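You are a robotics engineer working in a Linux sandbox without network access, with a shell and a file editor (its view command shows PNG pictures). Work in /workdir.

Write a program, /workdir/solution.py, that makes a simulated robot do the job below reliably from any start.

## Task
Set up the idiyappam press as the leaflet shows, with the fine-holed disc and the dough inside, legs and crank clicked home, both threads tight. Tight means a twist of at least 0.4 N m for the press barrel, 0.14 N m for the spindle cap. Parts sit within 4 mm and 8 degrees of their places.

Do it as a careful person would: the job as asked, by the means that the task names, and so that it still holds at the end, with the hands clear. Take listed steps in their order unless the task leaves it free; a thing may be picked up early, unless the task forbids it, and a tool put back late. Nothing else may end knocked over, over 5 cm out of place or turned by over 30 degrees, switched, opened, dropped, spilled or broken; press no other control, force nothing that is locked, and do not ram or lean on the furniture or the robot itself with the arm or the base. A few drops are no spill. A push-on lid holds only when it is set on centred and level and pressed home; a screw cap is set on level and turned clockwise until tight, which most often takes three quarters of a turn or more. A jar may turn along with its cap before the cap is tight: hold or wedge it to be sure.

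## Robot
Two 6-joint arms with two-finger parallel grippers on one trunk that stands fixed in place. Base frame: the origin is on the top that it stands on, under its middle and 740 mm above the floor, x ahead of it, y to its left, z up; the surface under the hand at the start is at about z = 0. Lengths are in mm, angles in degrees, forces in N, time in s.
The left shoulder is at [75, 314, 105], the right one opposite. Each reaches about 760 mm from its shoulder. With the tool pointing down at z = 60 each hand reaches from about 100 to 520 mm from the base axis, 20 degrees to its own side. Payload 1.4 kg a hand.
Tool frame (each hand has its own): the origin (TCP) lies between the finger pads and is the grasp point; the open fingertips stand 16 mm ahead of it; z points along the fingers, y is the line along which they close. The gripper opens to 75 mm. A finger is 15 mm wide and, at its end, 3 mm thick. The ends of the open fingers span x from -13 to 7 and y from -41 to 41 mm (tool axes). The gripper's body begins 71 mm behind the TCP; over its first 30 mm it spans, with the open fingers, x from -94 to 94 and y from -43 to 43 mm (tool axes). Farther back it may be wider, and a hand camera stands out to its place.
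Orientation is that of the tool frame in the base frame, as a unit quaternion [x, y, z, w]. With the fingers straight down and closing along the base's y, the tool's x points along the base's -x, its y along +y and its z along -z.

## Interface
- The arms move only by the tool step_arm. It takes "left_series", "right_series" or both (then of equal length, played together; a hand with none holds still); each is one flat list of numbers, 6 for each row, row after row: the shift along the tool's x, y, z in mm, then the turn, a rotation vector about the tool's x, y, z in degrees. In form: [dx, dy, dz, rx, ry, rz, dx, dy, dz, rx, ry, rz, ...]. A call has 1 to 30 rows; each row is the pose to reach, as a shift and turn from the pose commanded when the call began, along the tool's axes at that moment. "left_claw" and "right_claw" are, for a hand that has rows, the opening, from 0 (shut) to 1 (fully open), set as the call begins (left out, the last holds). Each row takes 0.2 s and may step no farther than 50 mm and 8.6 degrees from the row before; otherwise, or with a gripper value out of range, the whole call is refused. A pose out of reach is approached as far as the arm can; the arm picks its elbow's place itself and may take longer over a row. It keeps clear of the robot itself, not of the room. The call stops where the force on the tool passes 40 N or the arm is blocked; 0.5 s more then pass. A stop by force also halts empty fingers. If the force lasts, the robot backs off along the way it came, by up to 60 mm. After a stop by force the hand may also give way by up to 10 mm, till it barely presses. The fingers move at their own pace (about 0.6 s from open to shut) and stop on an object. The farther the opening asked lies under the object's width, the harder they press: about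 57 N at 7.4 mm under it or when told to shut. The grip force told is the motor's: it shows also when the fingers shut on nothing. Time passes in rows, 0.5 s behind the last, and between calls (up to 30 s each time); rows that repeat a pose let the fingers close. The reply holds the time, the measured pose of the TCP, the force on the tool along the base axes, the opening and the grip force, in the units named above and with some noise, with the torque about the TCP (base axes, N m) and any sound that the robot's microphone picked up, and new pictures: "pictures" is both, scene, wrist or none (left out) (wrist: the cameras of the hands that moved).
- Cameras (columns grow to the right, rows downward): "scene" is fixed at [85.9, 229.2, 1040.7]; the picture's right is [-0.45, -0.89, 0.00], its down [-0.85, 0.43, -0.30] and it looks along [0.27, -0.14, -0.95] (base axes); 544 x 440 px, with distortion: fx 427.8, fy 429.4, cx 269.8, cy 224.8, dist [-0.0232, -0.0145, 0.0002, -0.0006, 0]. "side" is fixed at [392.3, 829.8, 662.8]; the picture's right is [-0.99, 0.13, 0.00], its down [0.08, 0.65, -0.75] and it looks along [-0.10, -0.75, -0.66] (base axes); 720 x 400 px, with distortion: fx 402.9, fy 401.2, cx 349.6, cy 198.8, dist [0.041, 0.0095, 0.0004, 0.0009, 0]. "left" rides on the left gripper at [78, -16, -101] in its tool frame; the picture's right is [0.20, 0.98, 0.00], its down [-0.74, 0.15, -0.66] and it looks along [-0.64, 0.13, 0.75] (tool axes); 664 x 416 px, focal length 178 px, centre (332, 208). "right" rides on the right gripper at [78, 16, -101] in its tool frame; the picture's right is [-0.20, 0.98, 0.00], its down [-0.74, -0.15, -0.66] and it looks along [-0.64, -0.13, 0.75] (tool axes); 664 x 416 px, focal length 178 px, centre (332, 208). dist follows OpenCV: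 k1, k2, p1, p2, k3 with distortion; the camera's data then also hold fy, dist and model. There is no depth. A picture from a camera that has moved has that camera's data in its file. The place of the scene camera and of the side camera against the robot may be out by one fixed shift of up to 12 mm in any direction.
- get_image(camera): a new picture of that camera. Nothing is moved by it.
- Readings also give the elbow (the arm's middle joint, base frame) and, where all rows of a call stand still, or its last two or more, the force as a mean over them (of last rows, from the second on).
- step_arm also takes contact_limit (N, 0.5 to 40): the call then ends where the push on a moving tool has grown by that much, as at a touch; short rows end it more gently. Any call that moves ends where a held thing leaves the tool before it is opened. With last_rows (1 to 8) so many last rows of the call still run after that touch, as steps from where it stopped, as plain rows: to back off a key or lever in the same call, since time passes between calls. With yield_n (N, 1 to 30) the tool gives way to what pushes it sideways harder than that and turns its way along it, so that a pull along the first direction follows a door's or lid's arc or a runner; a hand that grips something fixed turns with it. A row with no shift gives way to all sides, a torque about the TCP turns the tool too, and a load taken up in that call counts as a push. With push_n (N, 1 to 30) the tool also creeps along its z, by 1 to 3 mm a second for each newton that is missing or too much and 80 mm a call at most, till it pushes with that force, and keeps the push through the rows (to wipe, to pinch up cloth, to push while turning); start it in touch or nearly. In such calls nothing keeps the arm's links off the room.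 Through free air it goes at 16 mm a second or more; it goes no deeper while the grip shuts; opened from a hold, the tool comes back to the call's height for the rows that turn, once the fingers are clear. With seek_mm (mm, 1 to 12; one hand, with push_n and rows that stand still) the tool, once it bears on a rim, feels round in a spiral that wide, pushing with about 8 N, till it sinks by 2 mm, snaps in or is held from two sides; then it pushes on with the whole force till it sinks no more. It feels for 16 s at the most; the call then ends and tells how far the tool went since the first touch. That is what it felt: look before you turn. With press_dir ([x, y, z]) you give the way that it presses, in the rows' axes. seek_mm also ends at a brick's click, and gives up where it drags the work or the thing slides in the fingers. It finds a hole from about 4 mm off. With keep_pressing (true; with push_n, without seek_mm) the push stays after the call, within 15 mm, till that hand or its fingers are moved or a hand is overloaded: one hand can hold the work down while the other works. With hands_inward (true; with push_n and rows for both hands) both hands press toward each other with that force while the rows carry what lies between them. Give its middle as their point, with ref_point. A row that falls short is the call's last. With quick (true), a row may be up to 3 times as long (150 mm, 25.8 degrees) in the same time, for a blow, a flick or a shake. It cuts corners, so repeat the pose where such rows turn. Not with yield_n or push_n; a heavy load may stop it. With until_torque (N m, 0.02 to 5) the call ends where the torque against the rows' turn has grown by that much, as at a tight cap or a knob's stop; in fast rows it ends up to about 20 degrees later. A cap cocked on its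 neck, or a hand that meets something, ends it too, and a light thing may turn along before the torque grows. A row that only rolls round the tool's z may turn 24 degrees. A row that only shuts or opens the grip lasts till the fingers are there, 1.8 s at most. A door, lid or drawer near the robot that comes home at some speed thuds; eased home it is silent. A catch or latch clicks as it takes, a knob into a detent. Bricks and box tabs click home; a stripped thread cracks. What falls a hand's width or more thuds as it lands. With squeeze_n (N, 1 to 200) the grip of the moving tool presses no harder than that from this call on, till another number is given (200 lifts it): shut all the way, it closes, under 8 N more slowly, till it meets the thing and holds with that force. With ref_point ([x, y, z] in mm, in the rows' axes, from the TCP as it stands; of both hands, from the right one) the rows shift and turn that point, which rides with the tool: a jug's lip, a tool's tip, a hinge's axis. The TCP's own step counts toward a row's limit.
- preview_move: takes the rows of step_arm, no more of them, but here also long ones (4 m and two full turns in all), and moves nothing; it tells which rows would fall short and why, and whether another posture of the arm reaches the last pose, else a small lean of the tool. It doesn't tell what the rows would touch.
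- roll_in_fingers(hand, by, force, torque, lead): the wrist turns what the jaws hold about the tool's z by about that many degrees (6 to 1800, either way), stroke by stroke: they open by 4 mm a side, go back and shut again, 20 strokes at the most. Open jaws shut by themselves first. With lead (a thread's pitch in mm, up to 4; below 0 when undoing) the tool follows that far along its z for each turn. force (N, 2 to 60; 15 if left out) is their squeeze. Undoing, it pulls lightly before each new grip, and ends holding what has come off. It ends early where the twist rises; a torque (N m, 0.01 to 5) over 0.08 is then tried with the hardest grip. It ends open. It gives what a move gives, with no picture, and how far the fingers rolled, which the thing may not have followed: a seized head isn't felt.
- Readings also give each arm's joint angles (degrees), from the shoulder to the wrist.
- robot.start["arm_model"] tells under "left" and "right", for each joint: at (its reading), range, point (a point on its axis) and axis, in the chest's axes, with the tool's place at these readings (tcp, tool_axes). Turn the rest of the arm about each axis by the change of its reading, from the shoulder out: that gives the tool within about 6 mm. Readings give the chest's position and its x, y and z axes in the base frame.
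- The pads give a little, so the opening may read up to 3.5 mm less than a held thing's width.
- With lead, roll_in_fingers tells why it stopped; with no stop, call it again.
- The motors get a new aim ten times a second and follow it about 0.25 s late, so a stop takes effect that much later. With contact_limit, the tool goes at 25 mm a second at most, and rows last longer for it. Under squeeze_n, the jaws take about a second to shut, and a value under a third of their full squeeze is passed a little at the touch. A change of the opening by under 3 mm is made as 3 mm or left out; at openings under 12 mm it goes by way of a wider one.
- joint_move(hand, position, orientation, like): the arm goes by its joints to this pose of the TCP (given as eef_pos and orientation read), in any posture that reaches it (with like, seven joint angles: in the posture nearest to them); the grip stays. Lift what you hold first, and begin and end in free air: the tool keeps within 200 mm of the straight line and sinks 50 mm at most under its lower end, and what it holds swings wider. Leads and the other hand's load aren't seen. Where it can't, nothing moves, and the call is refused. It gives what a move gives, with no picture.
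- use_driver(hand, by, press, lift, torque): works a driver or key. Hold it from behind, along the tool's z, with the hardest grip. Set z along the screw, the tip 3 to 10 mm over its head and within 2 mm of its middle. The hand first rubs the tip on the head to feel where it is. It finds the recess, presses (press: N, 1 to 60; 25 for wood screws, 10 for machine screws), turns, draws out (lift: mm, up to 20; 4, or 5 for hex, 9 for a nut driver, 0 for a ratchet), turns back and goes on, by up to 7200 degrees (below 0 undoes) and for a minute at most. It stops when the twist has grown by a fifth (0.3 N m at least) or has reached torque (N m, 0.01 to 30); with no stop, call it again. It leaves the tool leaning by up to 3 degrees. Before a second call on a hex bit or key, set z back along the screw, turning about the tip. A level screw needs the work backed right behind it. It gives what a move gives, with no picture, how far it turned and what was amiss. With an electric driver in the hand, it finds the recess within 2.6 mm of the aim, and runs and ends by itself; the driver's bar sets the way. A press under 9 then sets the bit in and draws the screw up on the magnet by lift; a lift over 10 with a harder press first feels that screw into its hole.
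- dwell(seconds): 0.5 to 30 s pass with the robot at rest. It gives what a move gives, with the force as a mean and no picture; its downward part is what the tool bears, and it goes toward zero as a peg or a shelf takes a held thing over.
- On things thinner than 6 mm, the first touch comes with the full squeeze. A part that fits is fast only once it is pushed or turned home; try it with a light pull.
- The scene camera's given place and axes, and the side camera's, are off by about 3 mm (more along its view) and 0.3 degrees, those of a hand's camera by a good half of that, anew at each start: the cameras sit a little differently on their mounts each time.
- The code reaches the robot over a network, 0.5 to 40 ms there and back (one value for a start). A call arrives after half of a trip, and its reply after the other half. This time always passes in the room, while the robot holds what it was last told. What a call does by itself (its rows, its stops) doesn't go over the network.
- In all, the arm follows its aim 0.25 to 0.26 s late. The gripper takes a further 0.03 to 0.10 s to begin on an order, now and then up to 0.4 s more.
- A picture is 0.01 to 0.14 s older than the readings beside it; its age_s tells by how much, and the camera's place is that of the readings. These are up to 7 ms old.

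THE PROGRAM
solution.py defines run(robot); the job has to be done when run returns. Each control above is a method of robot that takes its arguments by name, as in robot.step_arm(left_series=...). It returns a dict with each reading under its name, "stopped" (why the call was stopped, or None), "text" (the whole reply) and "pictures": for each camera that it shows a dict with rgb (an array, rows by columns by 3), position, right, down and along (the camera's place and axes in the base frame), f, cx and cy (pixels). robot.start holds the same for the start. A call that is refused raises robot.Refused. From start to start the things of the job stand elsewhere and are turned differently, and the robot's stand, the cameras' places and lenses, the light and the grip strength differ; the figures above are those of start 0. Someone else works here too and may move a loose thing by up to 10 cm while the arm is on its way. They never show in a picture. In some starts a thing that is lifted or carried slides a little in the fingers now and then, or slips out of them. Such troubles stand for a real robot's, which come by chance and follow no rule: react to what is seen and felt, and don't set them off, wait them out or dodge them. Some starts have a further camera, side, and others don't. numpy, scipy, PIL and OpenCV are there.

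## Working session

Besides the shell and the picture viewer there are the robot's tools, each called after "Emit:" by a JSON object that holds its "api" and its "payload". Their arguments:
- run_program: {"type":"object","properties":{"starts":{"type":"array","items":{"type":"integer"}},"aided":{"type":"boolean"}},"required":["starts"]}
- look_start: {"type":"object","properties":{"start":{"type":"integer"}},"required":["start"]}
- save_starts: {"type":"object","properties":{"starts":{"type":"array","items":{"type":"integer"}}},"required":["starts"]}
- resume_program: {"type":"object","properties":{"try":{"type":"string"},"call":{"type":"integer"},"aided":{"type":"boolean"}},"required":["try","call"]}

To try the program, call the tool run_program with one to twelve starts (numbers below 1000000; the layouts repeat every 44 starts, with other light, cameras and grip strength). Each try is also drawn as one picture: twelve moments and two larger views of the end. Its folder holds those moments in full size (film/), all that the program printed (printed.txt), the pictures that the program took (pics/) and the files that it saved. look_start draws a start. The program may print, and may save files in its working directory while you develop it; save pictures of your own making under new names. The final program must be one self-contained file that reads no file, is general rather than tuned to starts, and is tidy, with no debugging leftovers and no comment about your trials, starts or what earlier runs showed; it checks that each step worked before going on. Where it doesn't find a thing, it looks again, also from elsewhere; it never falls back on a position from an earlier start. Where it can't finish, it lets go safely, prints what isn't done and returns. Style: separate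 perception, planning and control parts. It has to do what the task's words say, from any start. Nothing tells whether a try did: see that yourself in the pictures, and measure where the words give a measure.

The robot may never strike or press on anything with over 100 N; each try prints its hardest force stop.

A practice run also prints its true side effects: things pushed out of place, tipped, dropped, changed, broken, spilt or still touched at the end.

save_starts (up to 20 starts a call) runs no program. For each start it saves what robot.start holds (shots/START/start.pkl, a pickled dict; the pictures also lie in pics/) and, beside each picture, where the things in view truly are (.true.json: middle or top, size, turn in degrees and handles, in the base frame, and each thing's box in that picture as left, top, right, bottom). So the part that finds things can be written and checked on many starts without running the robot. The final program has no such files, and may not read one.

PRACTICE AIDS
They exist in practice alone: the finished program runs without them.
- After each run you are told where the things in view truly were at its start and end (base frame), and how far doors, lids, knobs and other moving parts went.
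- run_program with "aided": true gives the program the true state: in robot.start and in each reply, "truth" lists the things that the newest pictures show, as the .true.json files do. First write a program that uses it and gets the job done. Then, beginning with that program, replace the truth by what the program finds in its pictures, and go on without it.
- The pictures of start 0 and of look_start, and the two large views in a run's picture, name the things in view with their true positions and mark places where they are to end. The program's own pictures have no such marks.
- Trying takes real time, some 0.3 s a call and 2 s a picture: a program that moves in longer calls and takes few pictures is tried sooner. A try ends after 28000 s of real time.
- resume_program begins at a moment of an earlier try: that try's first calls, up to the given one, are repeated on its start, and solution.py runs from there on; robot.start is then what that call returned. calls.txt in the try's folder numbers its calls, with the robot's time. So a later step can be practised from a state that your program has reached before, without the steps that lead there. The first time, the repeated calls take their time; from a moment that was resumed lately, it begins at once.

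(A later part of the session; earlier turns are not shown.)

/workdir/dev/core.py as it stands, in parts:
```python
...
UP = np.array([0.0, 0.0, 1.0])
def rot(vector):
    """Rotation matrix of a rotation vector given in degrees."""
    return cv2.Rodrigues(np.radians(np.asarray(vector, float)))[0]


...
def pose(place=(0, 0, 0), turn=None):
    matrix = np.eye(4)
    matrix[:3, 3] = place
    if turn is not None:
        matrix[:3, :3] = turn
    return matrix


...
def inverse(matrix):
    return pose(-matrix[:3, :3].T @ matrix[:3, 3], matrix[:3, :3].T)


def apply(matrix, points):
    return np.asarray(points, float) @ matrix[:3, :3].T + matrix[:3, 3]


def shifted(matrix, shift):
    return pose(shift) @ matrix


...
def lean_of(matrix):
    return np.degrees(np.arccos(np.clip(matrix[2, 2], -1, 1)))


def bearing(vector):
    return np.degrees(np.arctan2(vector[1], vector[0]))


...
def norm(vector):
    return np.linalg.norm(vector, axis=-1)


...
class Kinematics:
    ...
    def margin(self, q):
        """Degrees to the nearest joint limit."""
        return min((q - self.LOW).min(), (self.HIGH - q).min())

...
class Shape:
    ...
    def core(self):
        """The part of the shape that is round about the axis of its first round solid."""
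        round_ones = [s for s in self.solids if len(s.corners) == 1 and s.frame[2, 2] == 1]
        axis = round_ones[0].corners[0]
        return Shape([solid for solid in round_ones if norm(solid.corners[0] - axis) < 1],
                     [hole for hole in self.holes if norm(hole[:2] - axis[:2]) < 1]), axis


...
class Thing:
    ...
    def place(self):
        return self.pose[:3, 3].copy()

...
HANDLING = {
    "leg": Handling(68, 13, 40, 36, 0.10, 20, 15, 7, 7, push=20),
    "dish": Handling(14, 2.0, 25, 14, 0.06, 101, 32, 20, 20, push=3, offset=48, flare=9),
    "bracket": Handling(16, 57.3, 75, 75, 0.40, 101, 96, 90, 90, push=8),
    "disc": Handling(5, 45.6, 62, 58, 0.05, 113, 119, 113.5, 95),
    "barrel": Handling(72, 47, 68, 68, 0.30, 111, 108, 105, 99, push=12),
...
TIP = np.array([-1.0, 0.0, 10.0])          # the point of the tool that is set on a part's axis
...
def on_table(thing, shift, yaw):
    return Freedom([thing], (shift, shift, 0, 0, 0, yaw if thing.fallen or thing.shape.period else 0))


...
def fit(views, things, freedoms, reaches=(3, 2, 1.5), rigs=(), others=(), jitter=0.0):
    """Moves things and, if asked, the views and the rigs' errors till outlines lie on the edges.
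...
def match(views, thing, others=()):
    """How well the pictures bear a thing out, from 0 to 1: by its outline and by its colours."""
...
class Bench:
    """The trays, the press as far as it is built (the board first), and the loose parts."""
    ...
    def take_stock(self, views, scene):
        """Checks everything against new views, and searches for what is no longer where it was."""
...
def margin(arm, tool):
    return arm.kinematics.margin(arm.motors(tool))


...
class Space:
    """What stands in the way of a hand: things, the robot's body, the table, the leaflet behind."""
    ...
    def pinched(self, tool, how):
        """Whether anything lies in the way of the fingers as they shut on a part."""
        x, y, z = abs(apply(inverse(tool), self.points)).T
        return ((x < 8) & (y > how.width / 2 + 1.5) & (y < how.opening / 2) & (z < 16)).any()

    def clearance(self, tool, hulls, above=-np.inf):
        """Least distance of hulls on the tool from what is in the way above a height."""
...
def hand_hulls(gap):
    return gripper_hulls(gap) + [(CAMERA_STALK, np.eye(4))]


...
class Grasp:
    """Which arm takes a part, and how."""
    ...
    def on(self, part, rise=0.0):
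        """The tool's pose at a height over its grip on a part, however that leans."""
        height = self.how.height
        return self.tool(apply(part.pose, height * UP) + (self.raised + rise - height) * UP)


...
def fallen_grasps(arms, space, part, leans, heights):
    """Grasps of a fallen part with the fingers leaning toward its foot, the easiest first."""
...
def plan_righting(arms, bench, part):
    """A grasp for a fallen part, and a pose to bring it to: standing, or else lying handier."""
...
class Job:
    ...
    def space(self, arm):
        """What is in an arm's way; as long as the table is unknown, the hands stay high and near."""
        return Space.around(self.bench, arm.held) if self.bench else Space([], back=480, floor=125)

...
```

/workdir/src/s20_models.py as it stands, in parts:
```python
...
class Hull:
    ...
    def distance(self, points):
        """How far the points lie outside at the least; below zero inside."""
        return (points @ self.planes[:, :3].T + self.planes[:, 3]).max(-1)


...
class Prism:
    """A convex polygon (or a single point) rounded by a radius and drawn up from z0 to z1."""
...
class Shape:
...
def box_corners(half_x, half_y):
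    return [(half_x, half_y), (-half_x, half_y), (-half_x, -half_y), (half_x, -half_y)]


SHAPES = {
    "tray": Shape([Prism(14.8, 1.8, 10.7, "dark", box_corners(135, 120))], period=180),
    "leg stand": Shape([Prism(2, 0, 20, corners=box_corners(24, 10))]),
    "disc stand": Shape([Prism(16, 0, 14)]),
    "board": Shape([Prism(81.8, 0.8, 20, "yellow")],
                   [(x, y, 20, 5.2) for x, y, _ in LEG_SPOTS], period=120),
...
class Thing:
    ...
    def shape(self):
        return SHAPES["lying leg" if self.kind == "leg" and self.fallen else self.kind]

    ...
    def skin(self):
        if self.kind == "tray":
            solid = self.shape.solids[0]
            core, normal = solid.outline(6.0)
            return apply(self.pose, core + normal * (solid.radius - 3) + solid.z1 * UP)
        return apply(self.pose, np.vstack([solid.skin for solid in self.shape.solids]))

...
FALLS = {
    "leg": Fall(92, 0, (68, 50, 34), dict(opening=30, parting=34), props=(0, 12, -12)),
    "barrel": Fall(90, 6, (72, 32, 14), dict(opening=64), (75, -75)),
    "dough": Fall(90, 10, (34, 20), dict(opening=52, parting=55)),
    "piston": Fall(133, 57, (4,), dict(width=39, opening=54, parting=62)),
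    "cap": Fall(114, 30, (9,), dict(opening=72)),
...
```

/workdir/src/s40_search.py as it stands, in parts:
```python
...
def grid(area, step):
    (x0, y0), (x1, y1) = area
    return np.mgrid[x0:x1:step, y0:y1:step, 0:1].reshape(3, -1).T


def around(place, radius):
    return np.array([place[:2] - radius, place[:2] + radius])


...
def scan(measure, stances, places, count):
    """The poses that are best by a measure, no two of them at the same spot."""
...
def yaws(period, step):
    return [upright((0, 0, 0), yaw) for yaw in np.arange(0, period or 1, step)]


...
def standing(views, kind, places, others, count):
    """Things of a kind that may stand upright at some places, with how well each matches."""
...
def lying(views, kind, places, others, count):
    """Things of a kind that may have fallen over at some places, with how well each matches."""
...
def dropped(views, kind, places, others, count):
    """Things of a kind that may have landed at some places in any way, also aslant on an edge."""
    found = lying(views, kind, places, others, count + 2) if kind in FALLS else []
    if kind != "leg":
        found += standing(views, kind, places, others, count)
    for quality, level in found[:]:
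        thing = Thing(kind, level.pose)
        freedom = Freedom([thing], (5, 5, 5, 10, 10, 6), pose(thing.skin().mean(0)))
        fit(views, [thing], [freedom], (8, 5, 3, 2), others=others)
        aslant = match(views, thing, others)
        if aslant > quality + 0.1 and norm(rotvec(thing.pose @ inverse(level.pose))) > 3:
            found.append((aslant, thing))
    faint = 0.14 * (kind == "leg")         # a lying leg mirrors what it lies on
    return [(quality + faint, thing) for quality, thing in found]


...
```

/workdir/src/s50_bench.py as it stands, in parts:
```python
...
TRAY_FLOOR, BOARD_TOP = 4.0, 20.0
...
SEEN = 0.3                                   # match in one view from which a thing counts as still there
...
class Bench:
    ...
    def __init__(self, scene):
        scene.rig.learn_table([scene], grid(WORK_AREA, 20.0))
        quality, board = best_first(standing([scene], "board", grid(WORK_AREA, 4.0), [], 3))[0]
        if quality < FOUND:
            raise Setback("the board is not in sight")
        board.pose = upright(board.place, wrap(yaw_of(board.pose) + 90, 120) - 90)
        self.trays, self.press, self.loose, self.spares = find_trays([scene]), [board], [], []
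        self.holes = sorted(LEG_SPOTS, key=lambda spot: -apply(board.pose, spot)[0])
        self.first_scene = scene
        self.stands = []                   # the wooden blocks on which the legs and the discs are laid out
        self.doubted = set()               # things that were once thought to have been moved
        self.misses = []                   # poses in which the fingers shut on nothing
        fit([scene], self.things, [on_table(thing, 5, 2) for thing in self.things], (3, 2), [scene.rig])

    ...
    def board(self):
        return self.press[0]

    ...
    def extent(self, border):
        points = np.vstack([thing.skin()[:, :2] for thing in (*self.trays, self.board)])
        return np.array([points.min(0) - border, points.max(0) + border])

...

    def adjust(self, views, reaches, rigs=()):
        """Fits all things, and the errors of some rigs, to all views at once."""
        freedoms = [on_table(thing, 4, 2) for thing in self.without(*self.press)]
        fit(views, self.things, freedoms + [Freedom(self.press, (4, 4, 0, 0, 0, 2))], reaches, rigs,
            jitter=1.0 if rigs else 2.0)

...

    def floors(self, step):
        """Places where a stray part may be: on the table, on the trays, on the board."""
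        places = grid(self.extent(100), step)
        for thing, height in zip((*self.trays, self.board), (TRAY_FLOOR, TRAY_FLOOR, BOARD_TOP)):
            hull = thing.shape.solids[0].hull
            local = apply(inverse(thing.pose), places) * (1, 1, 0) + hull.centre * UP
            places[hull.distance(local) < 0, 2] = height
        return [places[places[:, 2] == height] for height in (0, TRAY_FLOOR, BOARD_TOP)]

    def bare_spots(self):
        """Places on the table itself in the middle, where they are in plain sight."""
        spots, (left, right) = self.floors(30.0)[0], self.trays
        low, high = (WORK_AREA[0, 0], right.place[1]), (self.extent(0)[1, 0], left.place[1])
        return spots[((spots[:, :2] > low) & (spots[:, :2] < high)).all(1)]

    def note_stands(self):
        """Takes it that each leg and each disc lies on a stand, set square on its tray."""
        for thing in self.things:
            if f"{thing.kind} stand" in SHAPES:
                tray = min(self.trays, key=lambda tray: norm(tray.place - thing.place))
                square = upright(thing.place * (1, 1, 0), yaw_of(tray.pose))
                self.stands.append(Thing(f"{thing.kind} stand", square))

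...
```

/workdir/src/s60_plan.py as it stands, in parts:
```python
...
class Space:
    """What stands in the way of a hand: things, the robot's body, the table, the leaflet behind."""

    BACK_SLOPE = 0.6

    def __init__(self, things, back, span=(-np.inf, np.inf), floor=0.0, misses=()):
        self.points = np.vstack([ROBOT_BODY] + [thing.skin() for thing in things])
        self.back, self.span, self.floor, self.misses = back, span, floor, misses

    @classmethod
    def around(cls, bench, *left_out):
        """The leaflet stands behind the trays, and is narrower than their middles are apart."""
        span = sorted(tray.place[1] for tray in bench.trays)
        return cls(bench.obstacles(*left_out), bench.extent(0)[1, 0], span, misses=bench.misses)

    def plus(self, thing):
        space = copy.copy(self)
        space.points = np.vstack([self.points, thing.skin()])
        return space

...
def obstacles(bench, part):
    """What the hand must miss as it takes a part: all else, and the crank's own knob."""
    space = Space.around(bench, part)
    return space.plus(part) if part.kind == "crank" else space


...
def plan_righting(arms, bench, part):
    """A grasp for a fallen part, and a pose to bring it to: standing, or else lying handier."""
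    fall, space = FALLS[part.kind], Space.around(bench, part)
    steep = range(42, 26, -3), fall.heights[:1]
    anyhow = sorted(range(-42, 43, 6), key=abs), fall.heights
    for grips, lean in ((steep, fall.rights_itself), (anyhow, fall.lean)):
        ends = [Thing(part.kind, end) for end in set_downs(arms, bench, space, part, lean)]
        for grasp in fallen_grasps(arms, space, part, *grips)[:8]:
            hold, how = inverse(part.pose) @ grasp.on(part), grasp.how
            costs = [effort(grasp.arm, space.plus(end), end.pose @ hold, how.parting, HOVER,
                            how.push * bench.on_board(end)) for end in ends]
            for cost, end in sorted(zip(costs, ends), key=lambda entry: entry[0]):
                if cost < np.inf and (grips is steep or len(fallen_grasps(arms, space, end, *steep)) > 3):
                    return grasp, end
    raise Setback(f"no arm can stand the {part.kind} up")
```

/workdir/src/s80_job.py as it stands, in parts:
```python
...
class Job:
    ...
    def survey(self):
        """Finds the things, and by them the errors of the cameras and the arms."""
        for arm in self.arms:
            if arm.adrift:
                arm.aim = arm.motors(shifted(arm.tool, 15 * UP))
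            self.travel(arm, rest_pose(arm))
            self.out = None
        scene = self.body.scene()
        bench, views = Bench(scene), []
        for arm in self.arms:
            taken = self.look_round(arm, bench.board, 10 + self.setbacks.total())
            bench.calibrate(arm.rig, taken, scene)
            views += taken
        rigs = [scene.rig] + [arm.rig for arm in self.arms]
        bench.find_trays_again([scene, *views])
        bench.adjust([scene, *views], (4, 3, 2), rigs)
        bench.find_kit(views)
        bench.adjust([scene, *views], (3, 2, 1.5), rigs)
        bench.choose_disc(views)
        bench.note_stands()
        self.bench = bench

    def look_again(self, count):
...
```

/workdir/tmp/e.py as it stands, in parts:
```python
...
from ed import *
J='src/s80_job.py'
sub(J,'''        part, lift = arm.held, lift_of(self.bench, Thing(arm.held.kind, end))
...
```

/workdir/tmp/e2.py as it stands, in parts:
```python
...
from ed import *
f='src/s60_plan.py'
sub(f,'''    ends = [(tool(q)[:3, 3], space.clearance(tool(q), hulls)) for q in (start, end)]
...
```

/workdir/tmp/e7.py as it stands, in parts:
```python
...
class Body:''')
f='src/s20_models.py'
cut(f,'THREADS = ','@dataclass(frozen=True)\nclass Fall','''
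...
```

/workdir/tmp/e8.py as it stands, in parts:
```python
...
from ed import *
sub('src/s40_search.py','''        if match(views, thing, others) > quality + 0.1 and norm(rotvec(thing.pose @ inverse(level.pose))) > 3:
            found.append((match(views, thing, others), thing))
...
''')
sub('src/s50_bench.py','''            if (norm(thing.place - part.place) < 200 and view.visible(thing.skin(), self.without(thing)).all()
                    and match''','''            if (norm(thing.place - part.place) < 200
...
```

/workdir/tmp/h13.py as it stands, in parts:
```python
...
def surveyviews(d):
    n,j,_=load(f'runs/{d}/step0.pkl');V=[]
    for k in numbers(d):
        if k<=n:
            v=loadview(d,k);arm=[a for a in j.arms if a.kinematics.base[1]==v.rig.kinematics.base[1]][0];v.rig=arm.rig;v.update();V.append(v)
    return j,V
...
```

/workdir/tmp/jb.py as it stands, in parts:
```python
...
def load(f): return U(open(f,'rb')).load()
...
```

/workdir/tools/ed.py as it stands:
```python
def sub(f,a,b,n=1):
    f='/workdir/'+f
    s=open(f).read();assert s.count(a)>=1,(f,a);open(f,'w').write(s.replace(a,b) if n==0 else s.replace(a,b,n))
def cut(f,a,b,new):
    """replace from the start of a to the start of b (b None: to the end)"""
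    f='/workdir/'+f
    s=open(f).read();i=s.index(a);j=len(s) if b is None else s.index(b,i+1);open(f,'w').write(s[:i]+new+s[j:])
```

```bash
cd /workdir && cat src/s30_vision.py; cat tmp/h13.py tmp/h11.py tmp/h10.py tools/plans.py
```

```text
# ======================================================================================
# Perception: pictures, and the fitting of the models' outlines to them
# ======================================================================================

def camera_pose(picture):
    axes = np.array([picture["right"], picture["down"], picture["along"]], float).T
    return pose(picture["position"], Rotation.from_matrix(axes).as_matrix())


def sample(image, pixels, mode=cv2.INTER_LINEAR):
    """Image values at an array of pixel positions, zero outside the image."""
    flat = pixels.reshape(-1, 2).astype(np.float32)
    padded = np.zeros(((len(flat) // 1024 + 1) * 1024, 2), np.float32)
    padded[:len(flat)] = flat
    values = cv2.remap(image, padded.reshape(-1, 1024, 2), None, mode)
    return values.reshape(len(padded), *image.shape[2:])[:len(flat)].reshape(
        pixels.shape[:-1] + image.shape[2:])


def tints(rgb):
    """Brightness, yellowness and redness, as logarithms."""
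    red, green, blue = np.moveaxis(np.log(rgb + 4), -1, 0)
    return np.stack([(red + green) / 2, (red + green) / 2 - blue, red - green], -1)


def thinned(source, count):
    """A mask that keeps no more than so many evenly spread points of each feature."""
    sizes = np.unique(source, return_counts=True)[1]
    return np.concatenate([(np.arange(n) + 0.5) % (n / min(n, count)) < 1 for n in sizes] + [[]]) > 0


class Rig:
    """What is learnt about one camera and, for a hand's camera, about the arm that bears it."""

    SAG = np.array([0.0, 0.05, 0.02, 0.35, 0.3, 0.0])          # degrees for each N m
    PLAY = np.array([0.14, 0.03, 0.01, 0.02, 0.08, 0.06])      # degrees that a link trails its motor
    ARM_SPREAD = (1, 1, 1, 3, 2.5, 2.5, 2, 2, 3, 0.2, 0.2, 0.2, 15, 8, 4, 0.6, 1.2, 0.01)
    FIXED_SPREAD = (1e-3,) * 6 + (8, 8, 8, 0.4, 0.4, 0.4) + (1e-3,) * 6

    def __init__(self, mount, kinematics=None):
        self.mount, self.kinematics = mount, kinematics
        self.errors = np.zeros(18)     # joint zeros; shift and turn of the camera; of the arm's foot
        self.spread = np.array(self.ARM_SPREAD if kinematics else self.FIXED_SPREAD, float)
        self.table_tints = None

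    def bend(self, q, drag=0.0, load=0.0):
        """How far the links lie from their motors, by weight and by play in the gears."""
        return self.SAG * self.kinematics.gravity(q, load) - self.PLAY * drag

    def foot(self):
        return shifted(turn_about(self.kinematics.base, self.errors[15:]), self.errors[12:15])

    def camera(self):
        return self.mount @ pose(self.errors[6:9], rot(self.errors[9:12]))

    def chain(self, q):
        """As the kinematics' chain, with the errors taken in."""
        points, axes, tool = self.kinematics.chain(q + self.errors[:6])
        foot = self.foot()
        return apply(foot, points), axes @ foot[:3, :3].T, foot @ tool

    def learn_table(self, views, points):
        """Takes the brighter half of what shows at these points as the table's colour."""
        found = np.vstack([tints(sample(view.image, view.project(points))[view.visible(points)])
                           for view in views])
        self.table_tints = np.median(found[found[:, 0] >= np.median(found[:, 0])], axis=0)


def twists_about(pivot, axes):
    """Twists (columns) of a mm along each axis, then of a degree about each axis."""
    return np.c_[np.r_[axes.T, np.zeros((3, 3))], np.radians(np.c_[np.cross(pivot, axes), axes].T)]


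class View:
    """One picture with the pose of its camera and the parts of the hand that stood in its way."""

    DIRECTIONS = 8

    def __init__(self, picture, rig, joints=None, own_hulls=()):
        self.rig, self.joints, self.own_hulls = rig, joints, list(own_hulls)
        self.jitter = np.zeros(6)
        self.image = cv2.GaussianBlur(picture["rgb"].astype(np.float32), (0, 0), 0.6)
        self.size = np.array(self.image.shape[1::-1])
        self.focal = np.array([picture["f"], picture.get("fy", picture["f"])])
        self.centre = np.array([picture["cx"], picture["cy"]]) - 0.5
        self.dist = picture.get("dist")
        self.maps = {}
        self.update()

    def update(self):
        """Works out the camera's pose, and how it moves with each unknown of the rig."""
        self.twists = np.zeros((6, 18))
        self.tool = np.eye(4)
        if self.joints is not None:
            points, axes, self.tool = self.rig.chain(self.joints + self.jitter)
            self.twists[:, :6] = np.radians(np.c_[np.cross(points, axes), axes].T)
            self.twists[:, 12:] = twists_about(points[0], np.eye(3))
        self.pose = self.tool @ self.rig.camera()
        self.eye = self.pose[:3, 3]
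        self.twists[:, 6:12] = twists_about(self.eye, self.pose[:3, :3].T)

    def project(self, points):
        local = (points - self.eye) @ self.pose[:3, :3]
        flat = local[..., :2] / np.maximum(local[..., 2:], 1e-3)
        if self.dist is not None:
            k1, k2, p1, p2, k3 = self.dist
            x, y = np.moveaxis(flat.clip(-1.2, 1.2), -1, 0)
            r2 = x * x + y * y
            gain = 1 + r2 * (k1 + r2 * (k2 + r2 * k3))
            flat = np.stack([x * gain + 2 * p1 * x * y + p2 * (r2 + 2 * x * x),
                             y * gain + 2 * p2 * x * y + p1 * (r2 + 2 * y * y)], -1)
        return flat.clip(-50, 50) * self.focal + self.centre

    def inside(self, pixels, border=4):
        return ((pixels > border) & (pixels < self.size - 1 - border)).all(-1)

    def visible(self, points, things=()):
        """Which points lie in the picture and are hidden by neither the hand nor the things."""
        seen = self.inside(self.project(points))
        hulls = [(hull, self.tool @ frame) for hull, frame in self.own_hulls]
        for hull, frame in hulls + [item for thing in things for item in thing.hulls()]:
            if seen.any():
                back = inverse(frame)
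                seen[seen] = ~hull.hides(apply(back, self.eye), apply(back, points[seen]))
        return seen

    def outline(self, shape, frame):
        """The outline of a shape at a pose as this camera would see it, in the shape's frame."""
        eye = apply(inverse(frame), self.eye)
        return shape.contour(eye, max(2.0 * norm(eye) / self.focal[0], 1.2))

    def contour(self, thing, things, count=70):
        """Points and tangents of the outline of a thing that nothing hides, in its own frame."""
        points, tangents, source = self.outline(thing.shape, thing.pose)
        keep = np.flatnonzero(self.visible(apply(thing.pose, points), set(things) - {thing}))
        keep = keep[thinned(source[keep], count)]
        return points[keep], tangents[keep]

    def normals(self, points, tangents):
        pixels = self.project(points)
        along = self.project(points + 0.5 * tangents) - pixels
        along /= np.maximum(norm(along), 1e-9)[..., None]
        return pixels, along[..., ::-1] * (1, -1)

    def nearest_edges(self, pixels, normals, reach):
        """Offset of the likeliest edge from each outline point, and how distinct it is."""
        steps = np.arange(-2 * np.ceil(reach) - 2, 2 * np.ceil(reach) + 3) / 2
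        line = pixels[:, None] + steps[:, None] * normals[:, None]
        side = 0.8 * normals[:, None, ::-1] * (1, -1)
        colours = sum(sample(self.image, line + k * side, cv2.INTER_CUBIC) for k in (-1, 0, 1)) / 3
        slope = norm(colours[:, 2:] - colours[:, :-2])
        slope[~(self.inside(line[:, 2:], 1) & self.inside(line[:, :-2], 1))] = 0
        left, mid, right = slope[:, :-2], slope[:, 1:-1], slope[:, 2:]
        clear = self.distinctness(mid, colours[:, 2:-2])
        merit = (((mid > left) & (mid >= right)) * clear * np.sqrt(mid)
                 * np.exp(-2 * (steps[2:-2] / reach) ** 2))
        best = np.arange(len(pixels)), merit.argmax(1)
        bend = np.minimum(left[best] - 2 * mid[best] + right[best], -1e-6)
        offset = steps[2:-2][best[1]] + (0.25 * (left[best] - right[best]) / bend).clip(-0.5, 0.5)
        return offset, np.where(merit[best] > 0, clear[best], 0.0)

    @staticmethod
    def distinctness(slope, colours):
        return slope ** 2 / (slope ** 2 + (0.035 * norm(colours) + 3.0) ** 2)

    def leverage(self, points, normals):
        """Pixels that each point moves along its normal for a twist of space (mm, radians)."""
        local = (points - self.eye) @ self.pose[:3, :3]
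        scaled = normals * self.focal / local[:, 2:]
        pull = np.c_[scaled, -(scaled * local[:, :2]).sum(1) / local[:, 2]] @ self.pose[:3, :3].T
        return np.c_[pull, np.cross(points, pull)]

    def map(self, name):
        """A picture of bytes: the evidence of a colour, or where the hand leaves the sight open."""
        if name not in self.maps:
            values = self.open_sight() if name == "open" else self.evidence(name)
            self.maps[name] = (255 * values).astype(np.uint8)
        return self.maps[name]

    def open_sight(self):
        grid = np.mgrid[4:self.size[1]:8, 4:self.size[0]:8][::-1].reshape(2, -1).T
        rays = np.c_[(grid - self.centre) / self.focal, np.ones(len(grid))]
        points = apply(self.pose, 400 * rays)
        seen = self.visible(points) | ~self.inside(self.project(points))
        seen = seen.reshape(len(range(4, self.size[1], 8)), -1).astype(np.uint8)
        return cv2.resize(seen, tuple(self.size), interpolation=cv2.INTER_NEAREST)

    def evidence(self, colour):
        bright, yellow, red = np.moveaxis(tints(self.image) - self.rig.table_tints, -1, 0)
        brass = (yellow + 0.4 * np.minimum(bright, 0) - 0.18) / 0.08
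        margin = {"yellow": np.minimum(brass, (0.65 - red) / 0.1),
                  "pale": np.minimum((0.2 - yellow) / 0.06, (bright + 0.85) / 0.15),
                  "dark": np.minimum((-0.6 - bright) / 0.15, -brass),
                  "black": (-1.25 - bright) / 0.2, "red": (red - 0.6) / 0.1}[colour]
        return 0.5 + 0.5 * np.tanh(margin / 2)

    def edge_maps(self, slack):
        """For each direction, how distinct an edge lies within slack pixels."""
        if slack not in self.maps:
            across, down = (cv2.Sobel(self.image, -1, *order, scale=0.125) for order in ((1, 0), (0, 1)))
            xx, yy, xy = (across ** 2).sum(-1), (down ** 2).sum(-1), (across * down).sum(-1)
            slope, twice = np.sqrt(xx + yy), np.arctan2(2 * xy, xx - yy)
            ridge = slope >= 0.8 * cv2.dilate(slope, np.ones((3, 3)))
            clear = 255 * self.distinctness(slope, self.image) * ridge
            disc = cv2.getStructuringElement(cv2.MORPH_ELLIPSE, (2 * slack + 1,) * 2)
            self.maps[slack] = np.array([
                cv2.dilate((clear * np.cos(twice - angle).clip(0) ** 2).astype(np.uint8), disc)
                for angle in np.arange(self.DIRECTIONS, dtype=np.float32) * 2 * np.pi / self.DIRECTIONS])
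        return self.maps[slack]

    def look_up(self, maps, channels, points):
        """Values (0 to 1) of a stack of maps where points show, and whether they do."""
        pixels = self.project(points)
        u, v = np.moveaxis(pixels.round().astype(int).clip(0, self.size - 1), -1, 0)
        seen = self.inside(pixels) & (self.map("open")[v, u] > 0)
        return maps[channels, v, u] * seen / 255, seen


class Freedom:
    """How far a set of things may have moved together: spreads of shift and turn about a frame."""

    def __init__(self, things, spread, frame=None):
        self.things, self.spread = list(things), np.maximum(np.array(spread, float), 1e-3)
        self.frame = pose(self.things[0].place) if frame is None else frame
        self.value = np.zeros(6)

    def twists(self):
        return twists_about(self.frame[:3, 3], self.frame[:3, :3].T)

    def move(self, step):
        motion = self.frame @ pose(step[:3], rot(step[3:])) @ inverse(self.frame)
        for thing in self.things:
            thing.pose = motion @ thing.pose
        self.frame = shifted(self.frame, self.frame[:3, :3] @ step[:3])
        self.value += step


def on_table(thing, shift, yaw):
    return Freedom([thing], (shift, shift, 0, 0, 0, yaw if thing.fallen or thing.shape.period else 0))


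JITTER = np.array([0.10, 0.06, 0.06, 0.10, 0.10, 0.10])        # joint errors that no model explains


def fit(views, things, freedoms, reaches=(3, 2, 1.5), rigs=(), others=(), jitter=0.0):
    """Moves things and, if asked, the views and the rigs' errors till outlines lie on the edges.

    Reaches are the search ranges in pixels of the successive rounds; others only hide things.
    """
    loose = views if jitter else []
    spreads = ([free.spread for free in freedoms] + [JITTER * jitter] * len(loose)
               + [rig.spread for rig in rigs])
    bounds = np.cumsum([0] + [len(spread) for spread in spreads])
    slot = {owner: np.arange(bounds[i], bounds[i + 1])
            for i, owner in enumerate([*freedoms, *loose, *rigs])}
    prior = np.concatenate(spreads) ** -2.0
    for reach in reaches:
        pairs = [(view, thing, *view.contour(thing, [*things, *others]))
                 for view in views for thing in things]
        for _ in range(3):
            value = np.concatenate([free.value for free in freedoms] + [view.jitter for view in loose]
                                   + [rig.errors for rig in rigs])
            matrix, gradient = np.diag(prior), -prior * value
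            for view, thing, points, tangents in pairs:
                blocks = [(free, free.twists()) for free in freedoms if thing in free.things]
                blocks += [(view, -view.twists[:, :6])] * (view in loose)
                blocks += [(view.rig, -view.twists)] * (view.rig in rigs)
                if len(points) < 6 or not blocks:
                    continue
                points = apply(thing.pose, points)
                pixels, normals = view.normals(points, tangents @ thing.pose[:3, :3].T)
                offset, clear = view.nearest_edges(pixels, normals, reach)
                weight = clear / (1 + (offset / (0.35 * reach)) ** 2)
                weight *= min(1.0, 40 / len(points)) / (0.3 * reach) ** 2
                rows = view.leverage(points, normals) @ np.hstack([twists for _, twists in blocks])
                index = np.concatenate([slot[owner] for owner, _ in blocks])
                matrix[np.ix_(index, index)] += rows.T @ (rows * weight[:, None])
                gradient[index] += rows.T @ (weight * offset)
            step = np.linalg.solve(matrix, gradient)
            for free in freedoms:
                free.move(step[slot[free]])
            for rig in rigs:
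                rig.errors += step[slot[rig]]
            for view in loose:
                view.jitter += step[slot[view]]
            for view in views:
                view.update()


def best_fit(views, things, trial, options, enough=np.inf):
    """Runs a trial fit for each option, all from the same state; keeps the best, and gives its match."""
    def state():
        return [thing.pose for thing in things], [view.jitter.copy() for view in views]

    def restore(poses, jitters):
        for thing, old in zip(things, poses):
            thing.pose = old
        for view, jitter in zip(views, jitters):
            view.jitter[:] = jitter
            view.update()

    start = state()
    best = -1.0, start
    for option in options:
        restore(*start)
        best = max(best, (trial(option), state()), key=lambda entry: entry[0])
        if best[0] > enough:
            break
    restore(*best[1])
    return best[0]


def match(views, thing, others=()):
    """How well the pictures bear a thing out, from 0 to 1: by its outline and by its colours."""
    edges, colours = [np.zeros(6)], []
    for view in views:
        points, tangents = view.contour(thing, others)
        if len(points) >= 8:
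            pixels, normals = view.normals(apply(thing.pose, points), tangents @ thing.pose[:3, :3].T)
            offset, clear = view.nearest_edges(pixels, normals, 1.5)
            edges.append(clear * np.exp(-0.5 * (offset / 0.7) ** 2))
        for solid in thing.shape.solids:
            if solid.colour:
                points = apply(thing.pose, solid.surface(16))
                seen = view.visible(points, set(others) - {thing})
                colours.append(sample(view.map(solid.colour), view.project(points))[seen] / 255)
    colours = np.concatenate(colours)
    return float(np.concatenate(edges).mean() * (0.3 + 0.7 * (colours.sum() + 1) / (len(colours) + 2)))
import sys;sys.path.insert(0,'tmp')
from jb import *
import dv
SHAPES['leaflet']=Shape([Prism(1,0,2,'pale',box_corners(147.5,209),frame=pose((69,0,131.5),rot([0,-62,0])),edges='top crease')],period=360)
def surveyviews(d):
    n,j,_=load(f'runs/{d}/step0.pkl');V=[]
    for k in numbers(d):
        if k<=n:
            v=loadview(d,k);arm=[a for a in j.arms if a.kinematics.base[1]==v.rig.kinematics.base[1]][0];v.rig=arm.rig;v.update();V.append(v)
    return j,V
if __name__=='__main__':
  ims=[]
  for d in sys.argv[1:]:
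    j,V=surveyviews(d);b=j.bench;S=b.first_scene
    T={t['name']:t for v in V for t in v.truth};off=b.board.place-np.r_[T['round press board']['centre'][:2],0]
    out=[]
    for views in ([S],[S]+V):
        t0=time.time()
        places=grid(around(b.board.place+(200,0,0),120),5.0)
        spot=scan(functools.partial(likeness,views,SHAPES['leaflet'],1),yaws(0,1),places,1)[0]
        th=Thing('leaflet',spot);fit(views,[th],[on_table(th,8,2)],(4,3,2),others=b.things)
        out+=[(th.place-off-np.array(T['press leaflet']['centre'])+(96.5,0,133))[:2].round(1),round(yaw_of(th.pose)-T['press leaflet']['yaw']-90,1),round(match(views,th,b.things),2),round(time.time()-t0,1),'|']
    print(d,*out)
    if len(ims)<4: ims+=[overlay(S,[th]),overlay(V[4],[th]),overlay(V[15],[th])]
  sheet(ims,3)
import sys;sys.path.insert(0,'tmp')
from jb import *
for f in sys.argv[1:]:
    j,V,T,S=load(f);b=j.bench
    for x in b.loose:
        if not x.fallen: continue
        space=Space.around(b,x);print(f,x.place,'back',space.back,np.array(space.span),'board',b.board.place)
        fall=FALLS[x.kind]
        G=fallen_grasps(j.arms,space,x,sorted(range(-42,43,6),key=abs),fall.heights)
        print(len(G),[(g.arm.name,g.how.height,round(g.heading),g.tilt) for g in G[:8]])
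        try: g,e=plan_righting(j.arms,b,x);print('  plan',g.arm.name,g.how.height,round(g.heading),g.tilt,e.place,round(lean_of(e.pose)))
        except Setback as s: print('  ',s)
import sys;sys.path.insert(0,'tmp')
from jb import *
import dv
for f in sys.argv[1:]:
    b,V,T,S=load(f);b.take_stock(V,S)
    n,j,_=load(f.rsplit('/',1)[0]+'/step0.pkl');j.bench=b
    pickle.dump((j,V,T,S),open('tmp/L_'+f.split('/')[1][-3:]+'_'+f.split('stock')[1],'wb'))
    print(f,[(apply(x.pose,(0,0,47)).round(),round(lean_of(x.pose)),round(bearing(x.pose[:3,2])),round(match(V,x,b.things),2)) for x in b.loose if x.kind=='leg'])
"""planning regression: every step of some recorded benches"""
import sys;sys.path.insert(0,'/workdir/tmp')
from jb import *
for d in sys.argv[1:]:
    n,j,_=load(f'{d}/step0.pkl');B=j.bench;out=[];t0=time.time()
    for k in ['leg']*3+list(HOSTS)[1:]:
        p=min([t for t in B.loose if t.kind==k],key=lambda t:t.place[0])
        try: g,turn=plan_transfer(j.arms,B,p,B.goal(k));out.append(f'{k[:3]} {g.arm.name[0]}{g.tilt}')
        except Setback: out.append(k+' NONE')
        p.pose=B.goal(k);B.seat(p)
        if k in THREADS:
            try: g=plan_regrip(j.arms,B,p,THREADS[k].push,STROKE);out.append(f'({g.arm.name[0]}{g.tilt})')
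            except Setback: out.append('(NONE)')
            p.pose=upright((*p.place[:2],HANDLING[k].home))
    print(d[5:],*out,round(time.time()-t0))
```

```bash
cd /workdir && export OMP_NUM_THREADS=1 && cp -r src tmp/src_038 && cat tools/ed.py && python - <<'E'
import sys;sys.path.insert(0,'tools')
from ed import *
sub('src/s20_models.py','''    "leg stand": Shape(''','''    "leaflet": Shape([Prism(1, 0, 2, "pale", box_corners(147.5, 209), edges="top crease",
                            frame=pose((69, 0, 131.5), rot([0, -62, 0])))], period=360),
    "leg stand": Shape(''')
sub('src/s50_bench.py','''        self.stands = []                   # the wooden''','''        self.back = self.extent(0)[1, 0]   # the x of the leaflet's foot, and the y of its sides
        self.span = -np.inf, np.inf
        self.stands = []                   # the wooden''')
sub('src/s50_bench.py','''    def adjust(self, views, reaches, rigs=()):''','''    def find_leaflet(self, views):
        """Notes where the leaflet leans; unless it is found, all behind the trays stays out of bounds."""
        places = grid(around(self.board.place + (200, 0, 0), 120), 5.0)
        measure = functools.partial(likeness, views, SHAPES["leaflet"], 1)
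        leaflet = Thing("leaflet", scan(measure, yaws(0, 1), places, 1)[0])
        fit(views, [leaflet], [on_table(leaflet, 8, 2)], (4, 3, 2), others=self.things)
        if match(views, leaflet, self.things) > SEEN:
            x, y, _ = leaflet.skin().T
            self.back, self.span = x.min() - 8, (y.min(), y.max())

    def adjust(self, views, reaches, rigs=()):''')
cut('src/s50_bench.py','''    def floors(self, step):''','''    def bare_spots(self):''','''    def floors(self, step):
        """Places where a stray part may be: on the table, on a tray, on the board or the legs' stand."""
        places = grid(self.extent(100), step)
        high = [self.board] + [stand for stand in self.stands if stand.kind == "leg stand"]
        for thing in self.trays + high:
            hull = thing.shape.solids[0].hull
            local = apply(inverse(thing.pose), places) * (1, 1, 0) + hull.centre * UP
            places[hull.distance(local) < 0, 2] = BOARD_TOP if thing in high else TRAY_FLOOR
        return [places[places[:, 2] == height] for height in (0, TRAY_FLOOR, BOARD_TOP)]

''')
cut('src/s40_search.py','''    found = lying(views, kind, places, others, count + 2) if kind in FALLS else []''','''    for quality, level in found[:]:''','''    found = lying(views, kind, places, others, count + 2) if kind in FALLS else []
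    found += standing(views, kind, places, others, count)
''')
sub('src/s40_search.py','''    return [(quality + faint, thing) for quality, thing in found]''','''    return [(quality + faint * thing.fallen, thing) for quality, thing in found]''')
sub('src/s60_plan.py','BACK_SLOPE = 0.6','BACK_SLOPE = 0.52')
cut('src/s60_plan.py','''        """The leaflet stands behind the trays, and is narrower''','''    def plus(self, thing):''','''        return cls(bench.obstacles(*left_out), bench.back, bench.span, misses=bench.misses)

''')
sub('src/s60_plan.py','''    for grips, lean in ((steep, fall.rights_itself), (anyhow, fall.lean)):
''','''    ways = [(steep, fall.rights_itself), (anyhow, fall.lean)]
    propped = len(fall.props) > 1 and abs(lean_of(part.pose) - fall.lean) > 4
    for grips, lean in reversed(ways) if propped else ways:
''')
sub('src/s80_job.py','''        bench.note_stands()
''','''        bench.note_stands()
        bench.find_leaflet([scene, *views])
''')
E
sed -n '/^def dropped/,/^def best_first/p' src/s40_search.py; grep -n "def floors" -A14 src/s50_bench.py; cat tmp/jb.py; python tools/build.py
```

```text
def sub(f,a,b,n=1):
    f='/workdir/'+f
    s=open(f).read();assert s.count(a)>=1,(f,a);open(f,'w').write(s.replace(a,b) if n==0 else s.replace(a,b,n))
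def cut(f,a,b,new):
    """replace from the start of a to the start of b (b None: to the end)"""
    f='/workdir/'+f
    s=open(f).read();i=s.index(a);j=len(s) if b is None else s.index(b,i+1);open(f,'w').write(s[:i]+new+s[j:])
def dropped(views, kind, places, others, count):
    """Things of a kind that may have landed at some places in any way, also aslant on an edge."""
    found = lying(views, kind, places, others, count + 2) if kind in FALLS else []
    found += standing(views, kind, places, others, count)
    for quality, level in found[:]:
        thing = Thing(kind, level.pose)
        freedom = Freedom([thing], (5, 5, 5, 10, 10, 6), pose(thing.skin().mean(0)))
        fit(views, [thing], [freedom], (8, 5, 3, 2), others=others)
        aslant = match(views, thing, others)
        if aslant > quality + 0.1 and norm(rotvec(thing.pose @ inverse(level.pose))) > 3:
            found.append((aslant, thing))
    faint = 0.14 * (kind == "leg")         # a lying leg mirrors what it lies on
    return [(quality + faint * thing.fallen, thing) for quality, thing in found]


def best_first(found):
146:    def floors(self, step):
147-        """Places where a stray part may be: on the table, on a tray, on the board or the legs' stand."""
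148-        places = grid(self.extent(100), step)
149-        high = [self.board] + [stand for stand in self.stands if stand.kind == "leg stand"]
150-        for thing in self.trays + high:
151-            hull = thing.shape.solids[0].hull
152-            local = apply(inverse(thing.pose), places) * (1, 1, 0) + hull.centre * UP
153-            places[hull.distance(local) < 0, 2] = BOARD_TOP if thing in high else TRAY_FLOOR
154-        return [places[places[:, 2] == height] for height in (0, TRAY_FLOOR, BOARD_TOP)]
155-
156-    def bare_spots(self):
157-        """Places on the table itself in the middle, where they are in plain sight."""
158-        spots, (left, right) = self.floors(30.0)[0], self.trays
159-        low, high = (WORK_AREA[0, 0], right.place[1]), (self.extent(0)[1, 0], left.place[1])
160-        return spots[((spots[:, :2] > low) & (spots[:, :2] < high)).all(1)]
import sys;sys.path.insert(0,'/workdir/tools')
from dv import *
import core
class U(pickle.Unpickler):
    def find_class(s,mod,name):
        return getattr(core,name) if hasattr(core,name) and not mod.startswith(('numpy','collections','builtins')) else super().find_class(mod,name)
def load(f): return U(open(f,'rb')).load()
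def calls(d):
    f=open(f'/workdir/runs/{d}/rec.pkl','rb');R={}
    while True:
        try: n,name,kw,r=pickle.load(f)
        except EOFError: return R
        R[n]=(name,kw,r)
def can(r,h):
    sg=1 if h=='right' else -1
    return (np.array(r[h+'_joint angles'])[[0,1,3,4,5,6]]-(0,0,90,0,90,0))*(sg,1,1,1,sg,sg)
```

```bash
cd /workdir && export OMP_NUM_THREADS=1 && cat >> tmp/jb.py <<'E'
core.Bench.back=540.0;core.Bench.span=(-220,220)
E
ls runs/038_start314/stock* runs/038_start316/stock*; grep -n "TIPPED\|NEW\|LOOK AGAIN\|SETBACK\|DROP" runs/038_start314/out.txt | tail -24 | cut -c1-170
```

```text
runs/038_start314/stock158.pkl
runs/038_start314/stock218.pkl
runs/038_start314/stock280.pkl
runs/038_start314/stock315.pkl
runs/038_start314/stock355.pkl
runs/038_start314/stock382.pkl
runs/038_start314/stock413.pkl
runs/038_start314/stock448.pkl
runs/038_start314/stock488.pkl
runs/038_start314/stock88.pkl
runs/038_start316/stock156.pkl
runs/038_start316/stock222.pkl
runs/038_start316/stock258.pkl
runs/038_start316/stock299.pkl
runs/038_start316/stock444.pkl
runs/038_start316/stock498.pkl
runs/038_start316/stock90.pkl
190: 218  NEW board@[270.6 118.1  -0. ] err[ -0.4 -10.9  -0. ] yaw0.2 tilt 0.0/0
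191: 218  TIPPED press leg [156.0, 66.0, 8.0] 92 [-6.0, 23.0]
232: 251  !!! SETBACK the leg is not to be found
234: 253  LOOK AGAIN 6
250: 280  NEW board@[270.3 117.4  -0. ] err[ -0.7 -10.6  -0. ] yaw0.1 tilt 0.0/0
255: 282  !!! SETBACK the leg is not to be found
257: 284  LOOK AGAIN 7
275: 315  NEW board@[270.2 117.4  -0. ] err[ -0.8 -10.6  -0. ] yaw0.1 tilt 0.0/0
280: 317  !!! SETBACK the leg is not to be found
282: 319  LOOK AGAIN 8
302: 355  NEW board@[270.4 117.3  -0. ] err[ -0.6 -10.7  -0. ] yaw0.1 tilt 0.0/0
307: 357  !!! SETBACK the leg is not to be found
309: 359  LOOK AGAIN 5
323: 382  NEW board@[270.4 117.4  -0. ] err[ -0.6 -10.6  -0. ] yaw0.1 tilt 0.0/0
328: 384  !!! SETBACK the leg is not to be found
330: 386  LOOK AGAIN 6
346: 413  NEW board@[270.3 117.4  -0. ] err[ -0.7 -10.6  -0. ] yaw0.1 tilt 0.0/0
351: 415  !!! SETBACK the leg is not to be found
353: 417  LOOK AGAIN 7
371: 448  NEW board@[270.3 117.3  -0. ] err[ -0.7 -10.7  -0. ] yaw0.1 tilt 0.0/0
376: 450  !!! SETBACK the leg is not to be found
378: 452  LOOK AGAIN 8
398: 488  NEW board@[270.4 117.3  -0. ] err[ -0.6 -10.7  -0. ] yaw0.1 tilt 0.0/0
403: 490  !!! SETBACK the leg is not to be found
```

```bash
cd /workdir && export OMP_NUM_THREADS=1 && cat > tmp/h14.py <<'E'
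import sys;sys.path.insert(0,'tmp')
from jb import *
for f in sys.argv[1:]:
    b,V,T,S=load(f);t0=time.time();b.take_stock(V,S)
    off=b.board.place-np.r_[[t for t in T if t['name']=='round press board'][0]['centre'][:2],0]
    print(f[5:],[((apply(x.pose,(0,0,47))-off).round().tolist(),round(lean_of(x.pose)),round(match(V,x,b.things),2)) for x in b.loose if x.kind=='leg'],'TRUE',[(t['centre'],t['tilt']) for t in T if t['name']=='press leg' and abs(t['centre'][2]-54)>1],round(time.time()-t0))
E
python tmp/h14.py runs/038_start314/stock{88,158,218,280,315,355}.pkl runs/038_start316/stock{90,156,222,258,299,444}.pkl
```

```text
038_start314/stock88.pkl [([370.0, 472.0, 54.0], 0, 0.59), ([373.0, 417.0, 54.0], 0, 0.6), ([361.0, 522.0, 67.0], 0, 0.55)] TRUE [([361.0, 522.0, 67.0], 0)] 17
038_start314/stock158.pkl [([427.0, 424.0, 15.0], 104, 0.46), ([361.0, 523.0, 67.0], 0, 0.53)] TRUE [([361.0, 522.0, 67.0], 0), ([426.0, 424.0, 15.0], 104)] 24
038_start314/stock218.pkl [([156.0, 66.0, 8.0], 92, 0.47), ([361.0, 523.0, 67.0], 0, 0.54)] TRUE [([361.0, 522.0, 67.0], 0), ([156.0, 66.0, 8.0], 92)] 32
038_start314/stock280.pkl [([361.0, 523.0, 67.0], 0, 0.54)] TRUE [([361.0, 522.0, 67.0], 0)] 25
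038_start314/stock315.pkl [([361.0, 523.0, 67.0], 0, 0.53)] TRUE [([361.0, 522.0, 67.0], 0)] 34
038_start314/stock355.pkl [([361.0, 523.0, 67.0], 0, 0.53)] TRUE [([361.0, 522.0, 67.0], 0)] 30
038_start316/stock90.pkl [([415.0, 405.0, 54.0], 0, 0.59), ([416.0, 461.0, 54.0], 0, 0.62), ([414.0, 350.0, 54.0], 0, 0.6)] TRUE [] 3
038_start316/stock156.pkl [([415.0, 406.0, 54.0], 0, 0.59), ([415.0, 461.0, 54.0], 0, 0.56)] TRUE [] 4
038_start316/stock222.pkl [([408.0, 457.0, 67.0], 0, 0.57)] TRUE [([410.0, 456.0, 67.0], 0)] 33
038_start316/stock258.pkl [([408.0, 457.0, 67.0], 0, 0.59)] TRUE [([410.0, 456.0, 67.0], 0)] 38
038_start316/stock299.pkl [([408.0, 458.0, 67.0], 0, 0.57)] TRUE [([410.0, 456.0, 67.0], 0)] 47
038_start316/stock444.pkl [([465.0, 469.0, 15.0], 104, 0.37)] TRUE [([465.0, 467.0, 16.0], 105)] 28
```

```bash
cd /workdir && export OMP_NUM_THREADS=1 && cat > tmp/h15.py <<'E'
import sys;sys.path.insert(0,'tmp')
from jb import *
from h13 import surveyviews
for f in sys.argv[1:]:
    j,V,T,S=load(f);b=j.bench
    j0,V0=surveyviews('038_start'+f.split('_')[1]);j0.bench.find_leaflet([j0.bench.first_scene]+V0);b.back,b.span=j0.bench.back,j0.bench.span
    for x in b.loose:
        if not x.fallen: continue
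        print(f,x.place,round(lean_of(x.pose)),round(bearing(x.pose[:3,2])),'back',round(b.back),np.array(b.span),'board',b.board.place)
        try: g,e=plan_righting(j.arms,b,x);print('  plan',g.arm.name,g.how.height,round(g.heading),g.tilt,e.place,round(lean_of(e.pose)))
        except Setback as s: print('  ',s)
E
ls tmp/L_*; python tmp/h15.py tmp/L_315_227* tmp/L_317_233* tmp/L_320_188*; python tools/plans.py runs/035_start27[24]
```

```text
tmp/L_315_227.pkl
tmp/L_317_233.pkl
tmp/L_320_188.pkl
tmp/L_315_227.pkl [453.22 440.23  26.34] 104 30 back 517 [-20.83 400.82] board [359.04 161.95  -0.  ]
   no arm can stand the leg up
tmp/L_317_233.pkl [446.75 125.22  26.74] 104 22 back 512 [-352.92   68.16] board [ 310.4  -124.11   -0.  ]
  plan left 68 22 12 [144.05 -58.54   9.9 ] 92
tmp/L_320_188.pkl [473.35 133.14  26.74] 104 -45 back 518 [-364.81   57.27] board [ 324.06 -147.53   -0.  ]
   no arm can stand the leg up
tmp/L_320_188.pkl [471.5  132.49  30.74] 104 -64 back 518 [-364.81   57.27] board [ 324.06 -147.53   -0.  ]
   no arm can stand the leg up
035_start272 leg l4 leg l4 leg l4 dis l4 bra l4 dis l22 bar l31 (l22) dou l22 pis l28 cap r31 (l22) cra l43 5
035_start274 leg l31 leg l10 leg l31 dis l13 bra r7 dis r4 bar r13 (r19) dou r22 pis r16 cap r13 (r22) cra r31 5
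```

```bash
cd /workdir && export OMP_NUM_THREADS=1 && cat > tmp/h16.py <<'E'
import sys;sys.path.insert(0,'tmp')
from jb import *
from h13 import surveyviews
for f in sys.argv[1:]:
    j,V,T,S=load(f);b=j.bench
    j0,V0=surveyviews('038_start'+f.split('_')[1]);j0.bench.find_leaflet([j0.bench.first_scene]+V0);b.back,b.span=j0.bench.back,j0.bench.span
    x=[x for x in b.loose if x.fallen][0];space=Space.around(b,x);arm=j.arms[0]
    print(f,x.place,[(t.kind,t.place.round().tolist()) for t in b.obstacles(x) if norm(t.place-apply(x.pose,47*UP))<110])
    G=fallen_grasps(j.arms,space,x,sorted(range(-42,43,6),key=abs),FALLS['leg'].heights);print(len(G),[(g.arm.name,g.how.height,round(g.heading),g.tilt) for g in G[:8]])
    for way in (1,-1):
      for height in (68,50,34):
        out=[]
        for lean in range(-42,43,12):
            how=replace(HANDLING['leg'],height=height,**FALLS['leg'].grip)
            g=Grasp(arm,how,bearing(-way*x.pose[:3,2]),way*lean,1,max(x.skin()[:,2].min()+10.5-apply(x.pose,height*UP)[2],0))
            t=g.on(x);m=min(margin(arm,t),margin(arm,shifted(t,45*UP)))
            c=space.plus(x).clearance(t,hand_hulls(30),apply(t,TIP)[2]-7)
            out.append(f'{lean}:m{m:.0f} c{c:.0f}'+' P'*int(space.pinched(t,how)))
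        print(way,height,*out,sep=' | ')
E
python tmp/h16.py tmp/L_315_227* tmp/L_320_188*
```

```text
tmp/L_315_227.pkl [453.22 440.23  26.34] [('leg stand', [441.0, 455.0, 0.0]), ('leg stand', [433.0, 509.0, 0.0])]
0 []
1 | 68 | -42:m-54 c-11 P | -30:m-54 c-8 P | -18:m-53 c-7 P | -6:m-54 c-8 P | 6:m-54 c-7 P | 18:m-55 c-3 P | 30:m-56 c-1 P | 42:m-57 c-1 P
1 | 50 | -42:m-54 c-12 P | -30:m-53 c-6 P | -18:m-53 c-5 P | -6:m-53 c-1 P | 6:m-54 c-2 P | 18:m-55 c-2 P | 30:m-56 c-2 P | 42:m-57 c-2 P
1 | 34 | -42:m-53 c-8 P | -30:m-53 c-5 | -18:m-53 c-3 | -6:m-53 c-2 | 6:m-54 c-2 | 18:m-55 c-1 | 30:m-56 c-0 | 42:m-57 c0
-1 | 68 | -42:m69 c-1 P | -30:m48 c-1 P | -18:m25 c-1 P | -6:m-11 c-1 P | 6:m-17 c-1 P | 18:m-26 c-1 P | 30:m-34 c-1 P | 42:m-42 c-1 P
-1 | 50 | -42:m65 c-1 P | -30:m49 c-1 P | -18:m27 c-1 P | -6:m-2 c-1 P | 6:m-18 c-2 P | 18:m-26 c-2 P | 30:m-35 c-2 P | 42:m-43 c-2 P
-1 | 34 | -42:m61 c-4 P | -30:m50 c-2 P | -18:m29 c-1 | -6:m5 c-0 | 6:m-19 c0 | 18:m-27 c0 | 30:m-35 c0 | 42:m-43 c0 P
tmp/L_320_188.pkl [473.35 133.14  26.74] [('leg', [472.0, 132.0, 31.0]), ('leg stand', [458.0, 114.0, 0.0]), ('leg stand', [460.0, 169.0, 0.0])]
0 []
1 | 68 | -42:m-39 c-17 P | -30:m-37 c-7 P | -18:m-37 c-6 | -6:m-38 c-29 | 6:m-40 c-54 | 18:m-42 c-77 | 30:m-44 c-98 | 42:m-47 c-109
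1 | 50 | -42:m-38 c-14 P | -30:m-36 c-7 P | -18:m-36 c-5 P | -6:m-37 c-14 P | 6:m-39 c-39 P | 18:m-41 c-63 P | 30:m-44 c-83 P | 42:m-47 c-97 P
1 | 34 | -42:m-37 c-11 P | -30:m-35 c-4 P | -18:m-35 c-3 P | -6:m-36 c-3 P | 6:m-38 c-26 P | 18:m-41 c-50 P | 30:m-43 c-70 P | 42:m-47 c-86 P
-1 | 68 | -42:m67 c-6 P | -30:m45 c-10 P | -18:m21 c-31 P | -6:m-11 c-52 | 6:m-15 c-72 | 18:m-23 c-88 | 30:m-31 c-95 | 42:m-40 c-99
-1 | 50 | -42:m67 c-5 P | -30:m46 c-4 P | -18:m24 c-16 P | -6:m-11 c-38 P | 6:m-15 c-58 P | 18:m-24 c-76 P | 30:m-32 c-83 P | 42:m-40 c-87 P
-1 | 34 | -42:m67 c-3 P | -30:m47 c-3 P | -18:m26 c-3 P | -6:m-6 c-24 P | 6:m-16 c-45 P | 18:m-25 c-63 P | 30:m-33 c-72 P | 42:m-41 c-76 P
```

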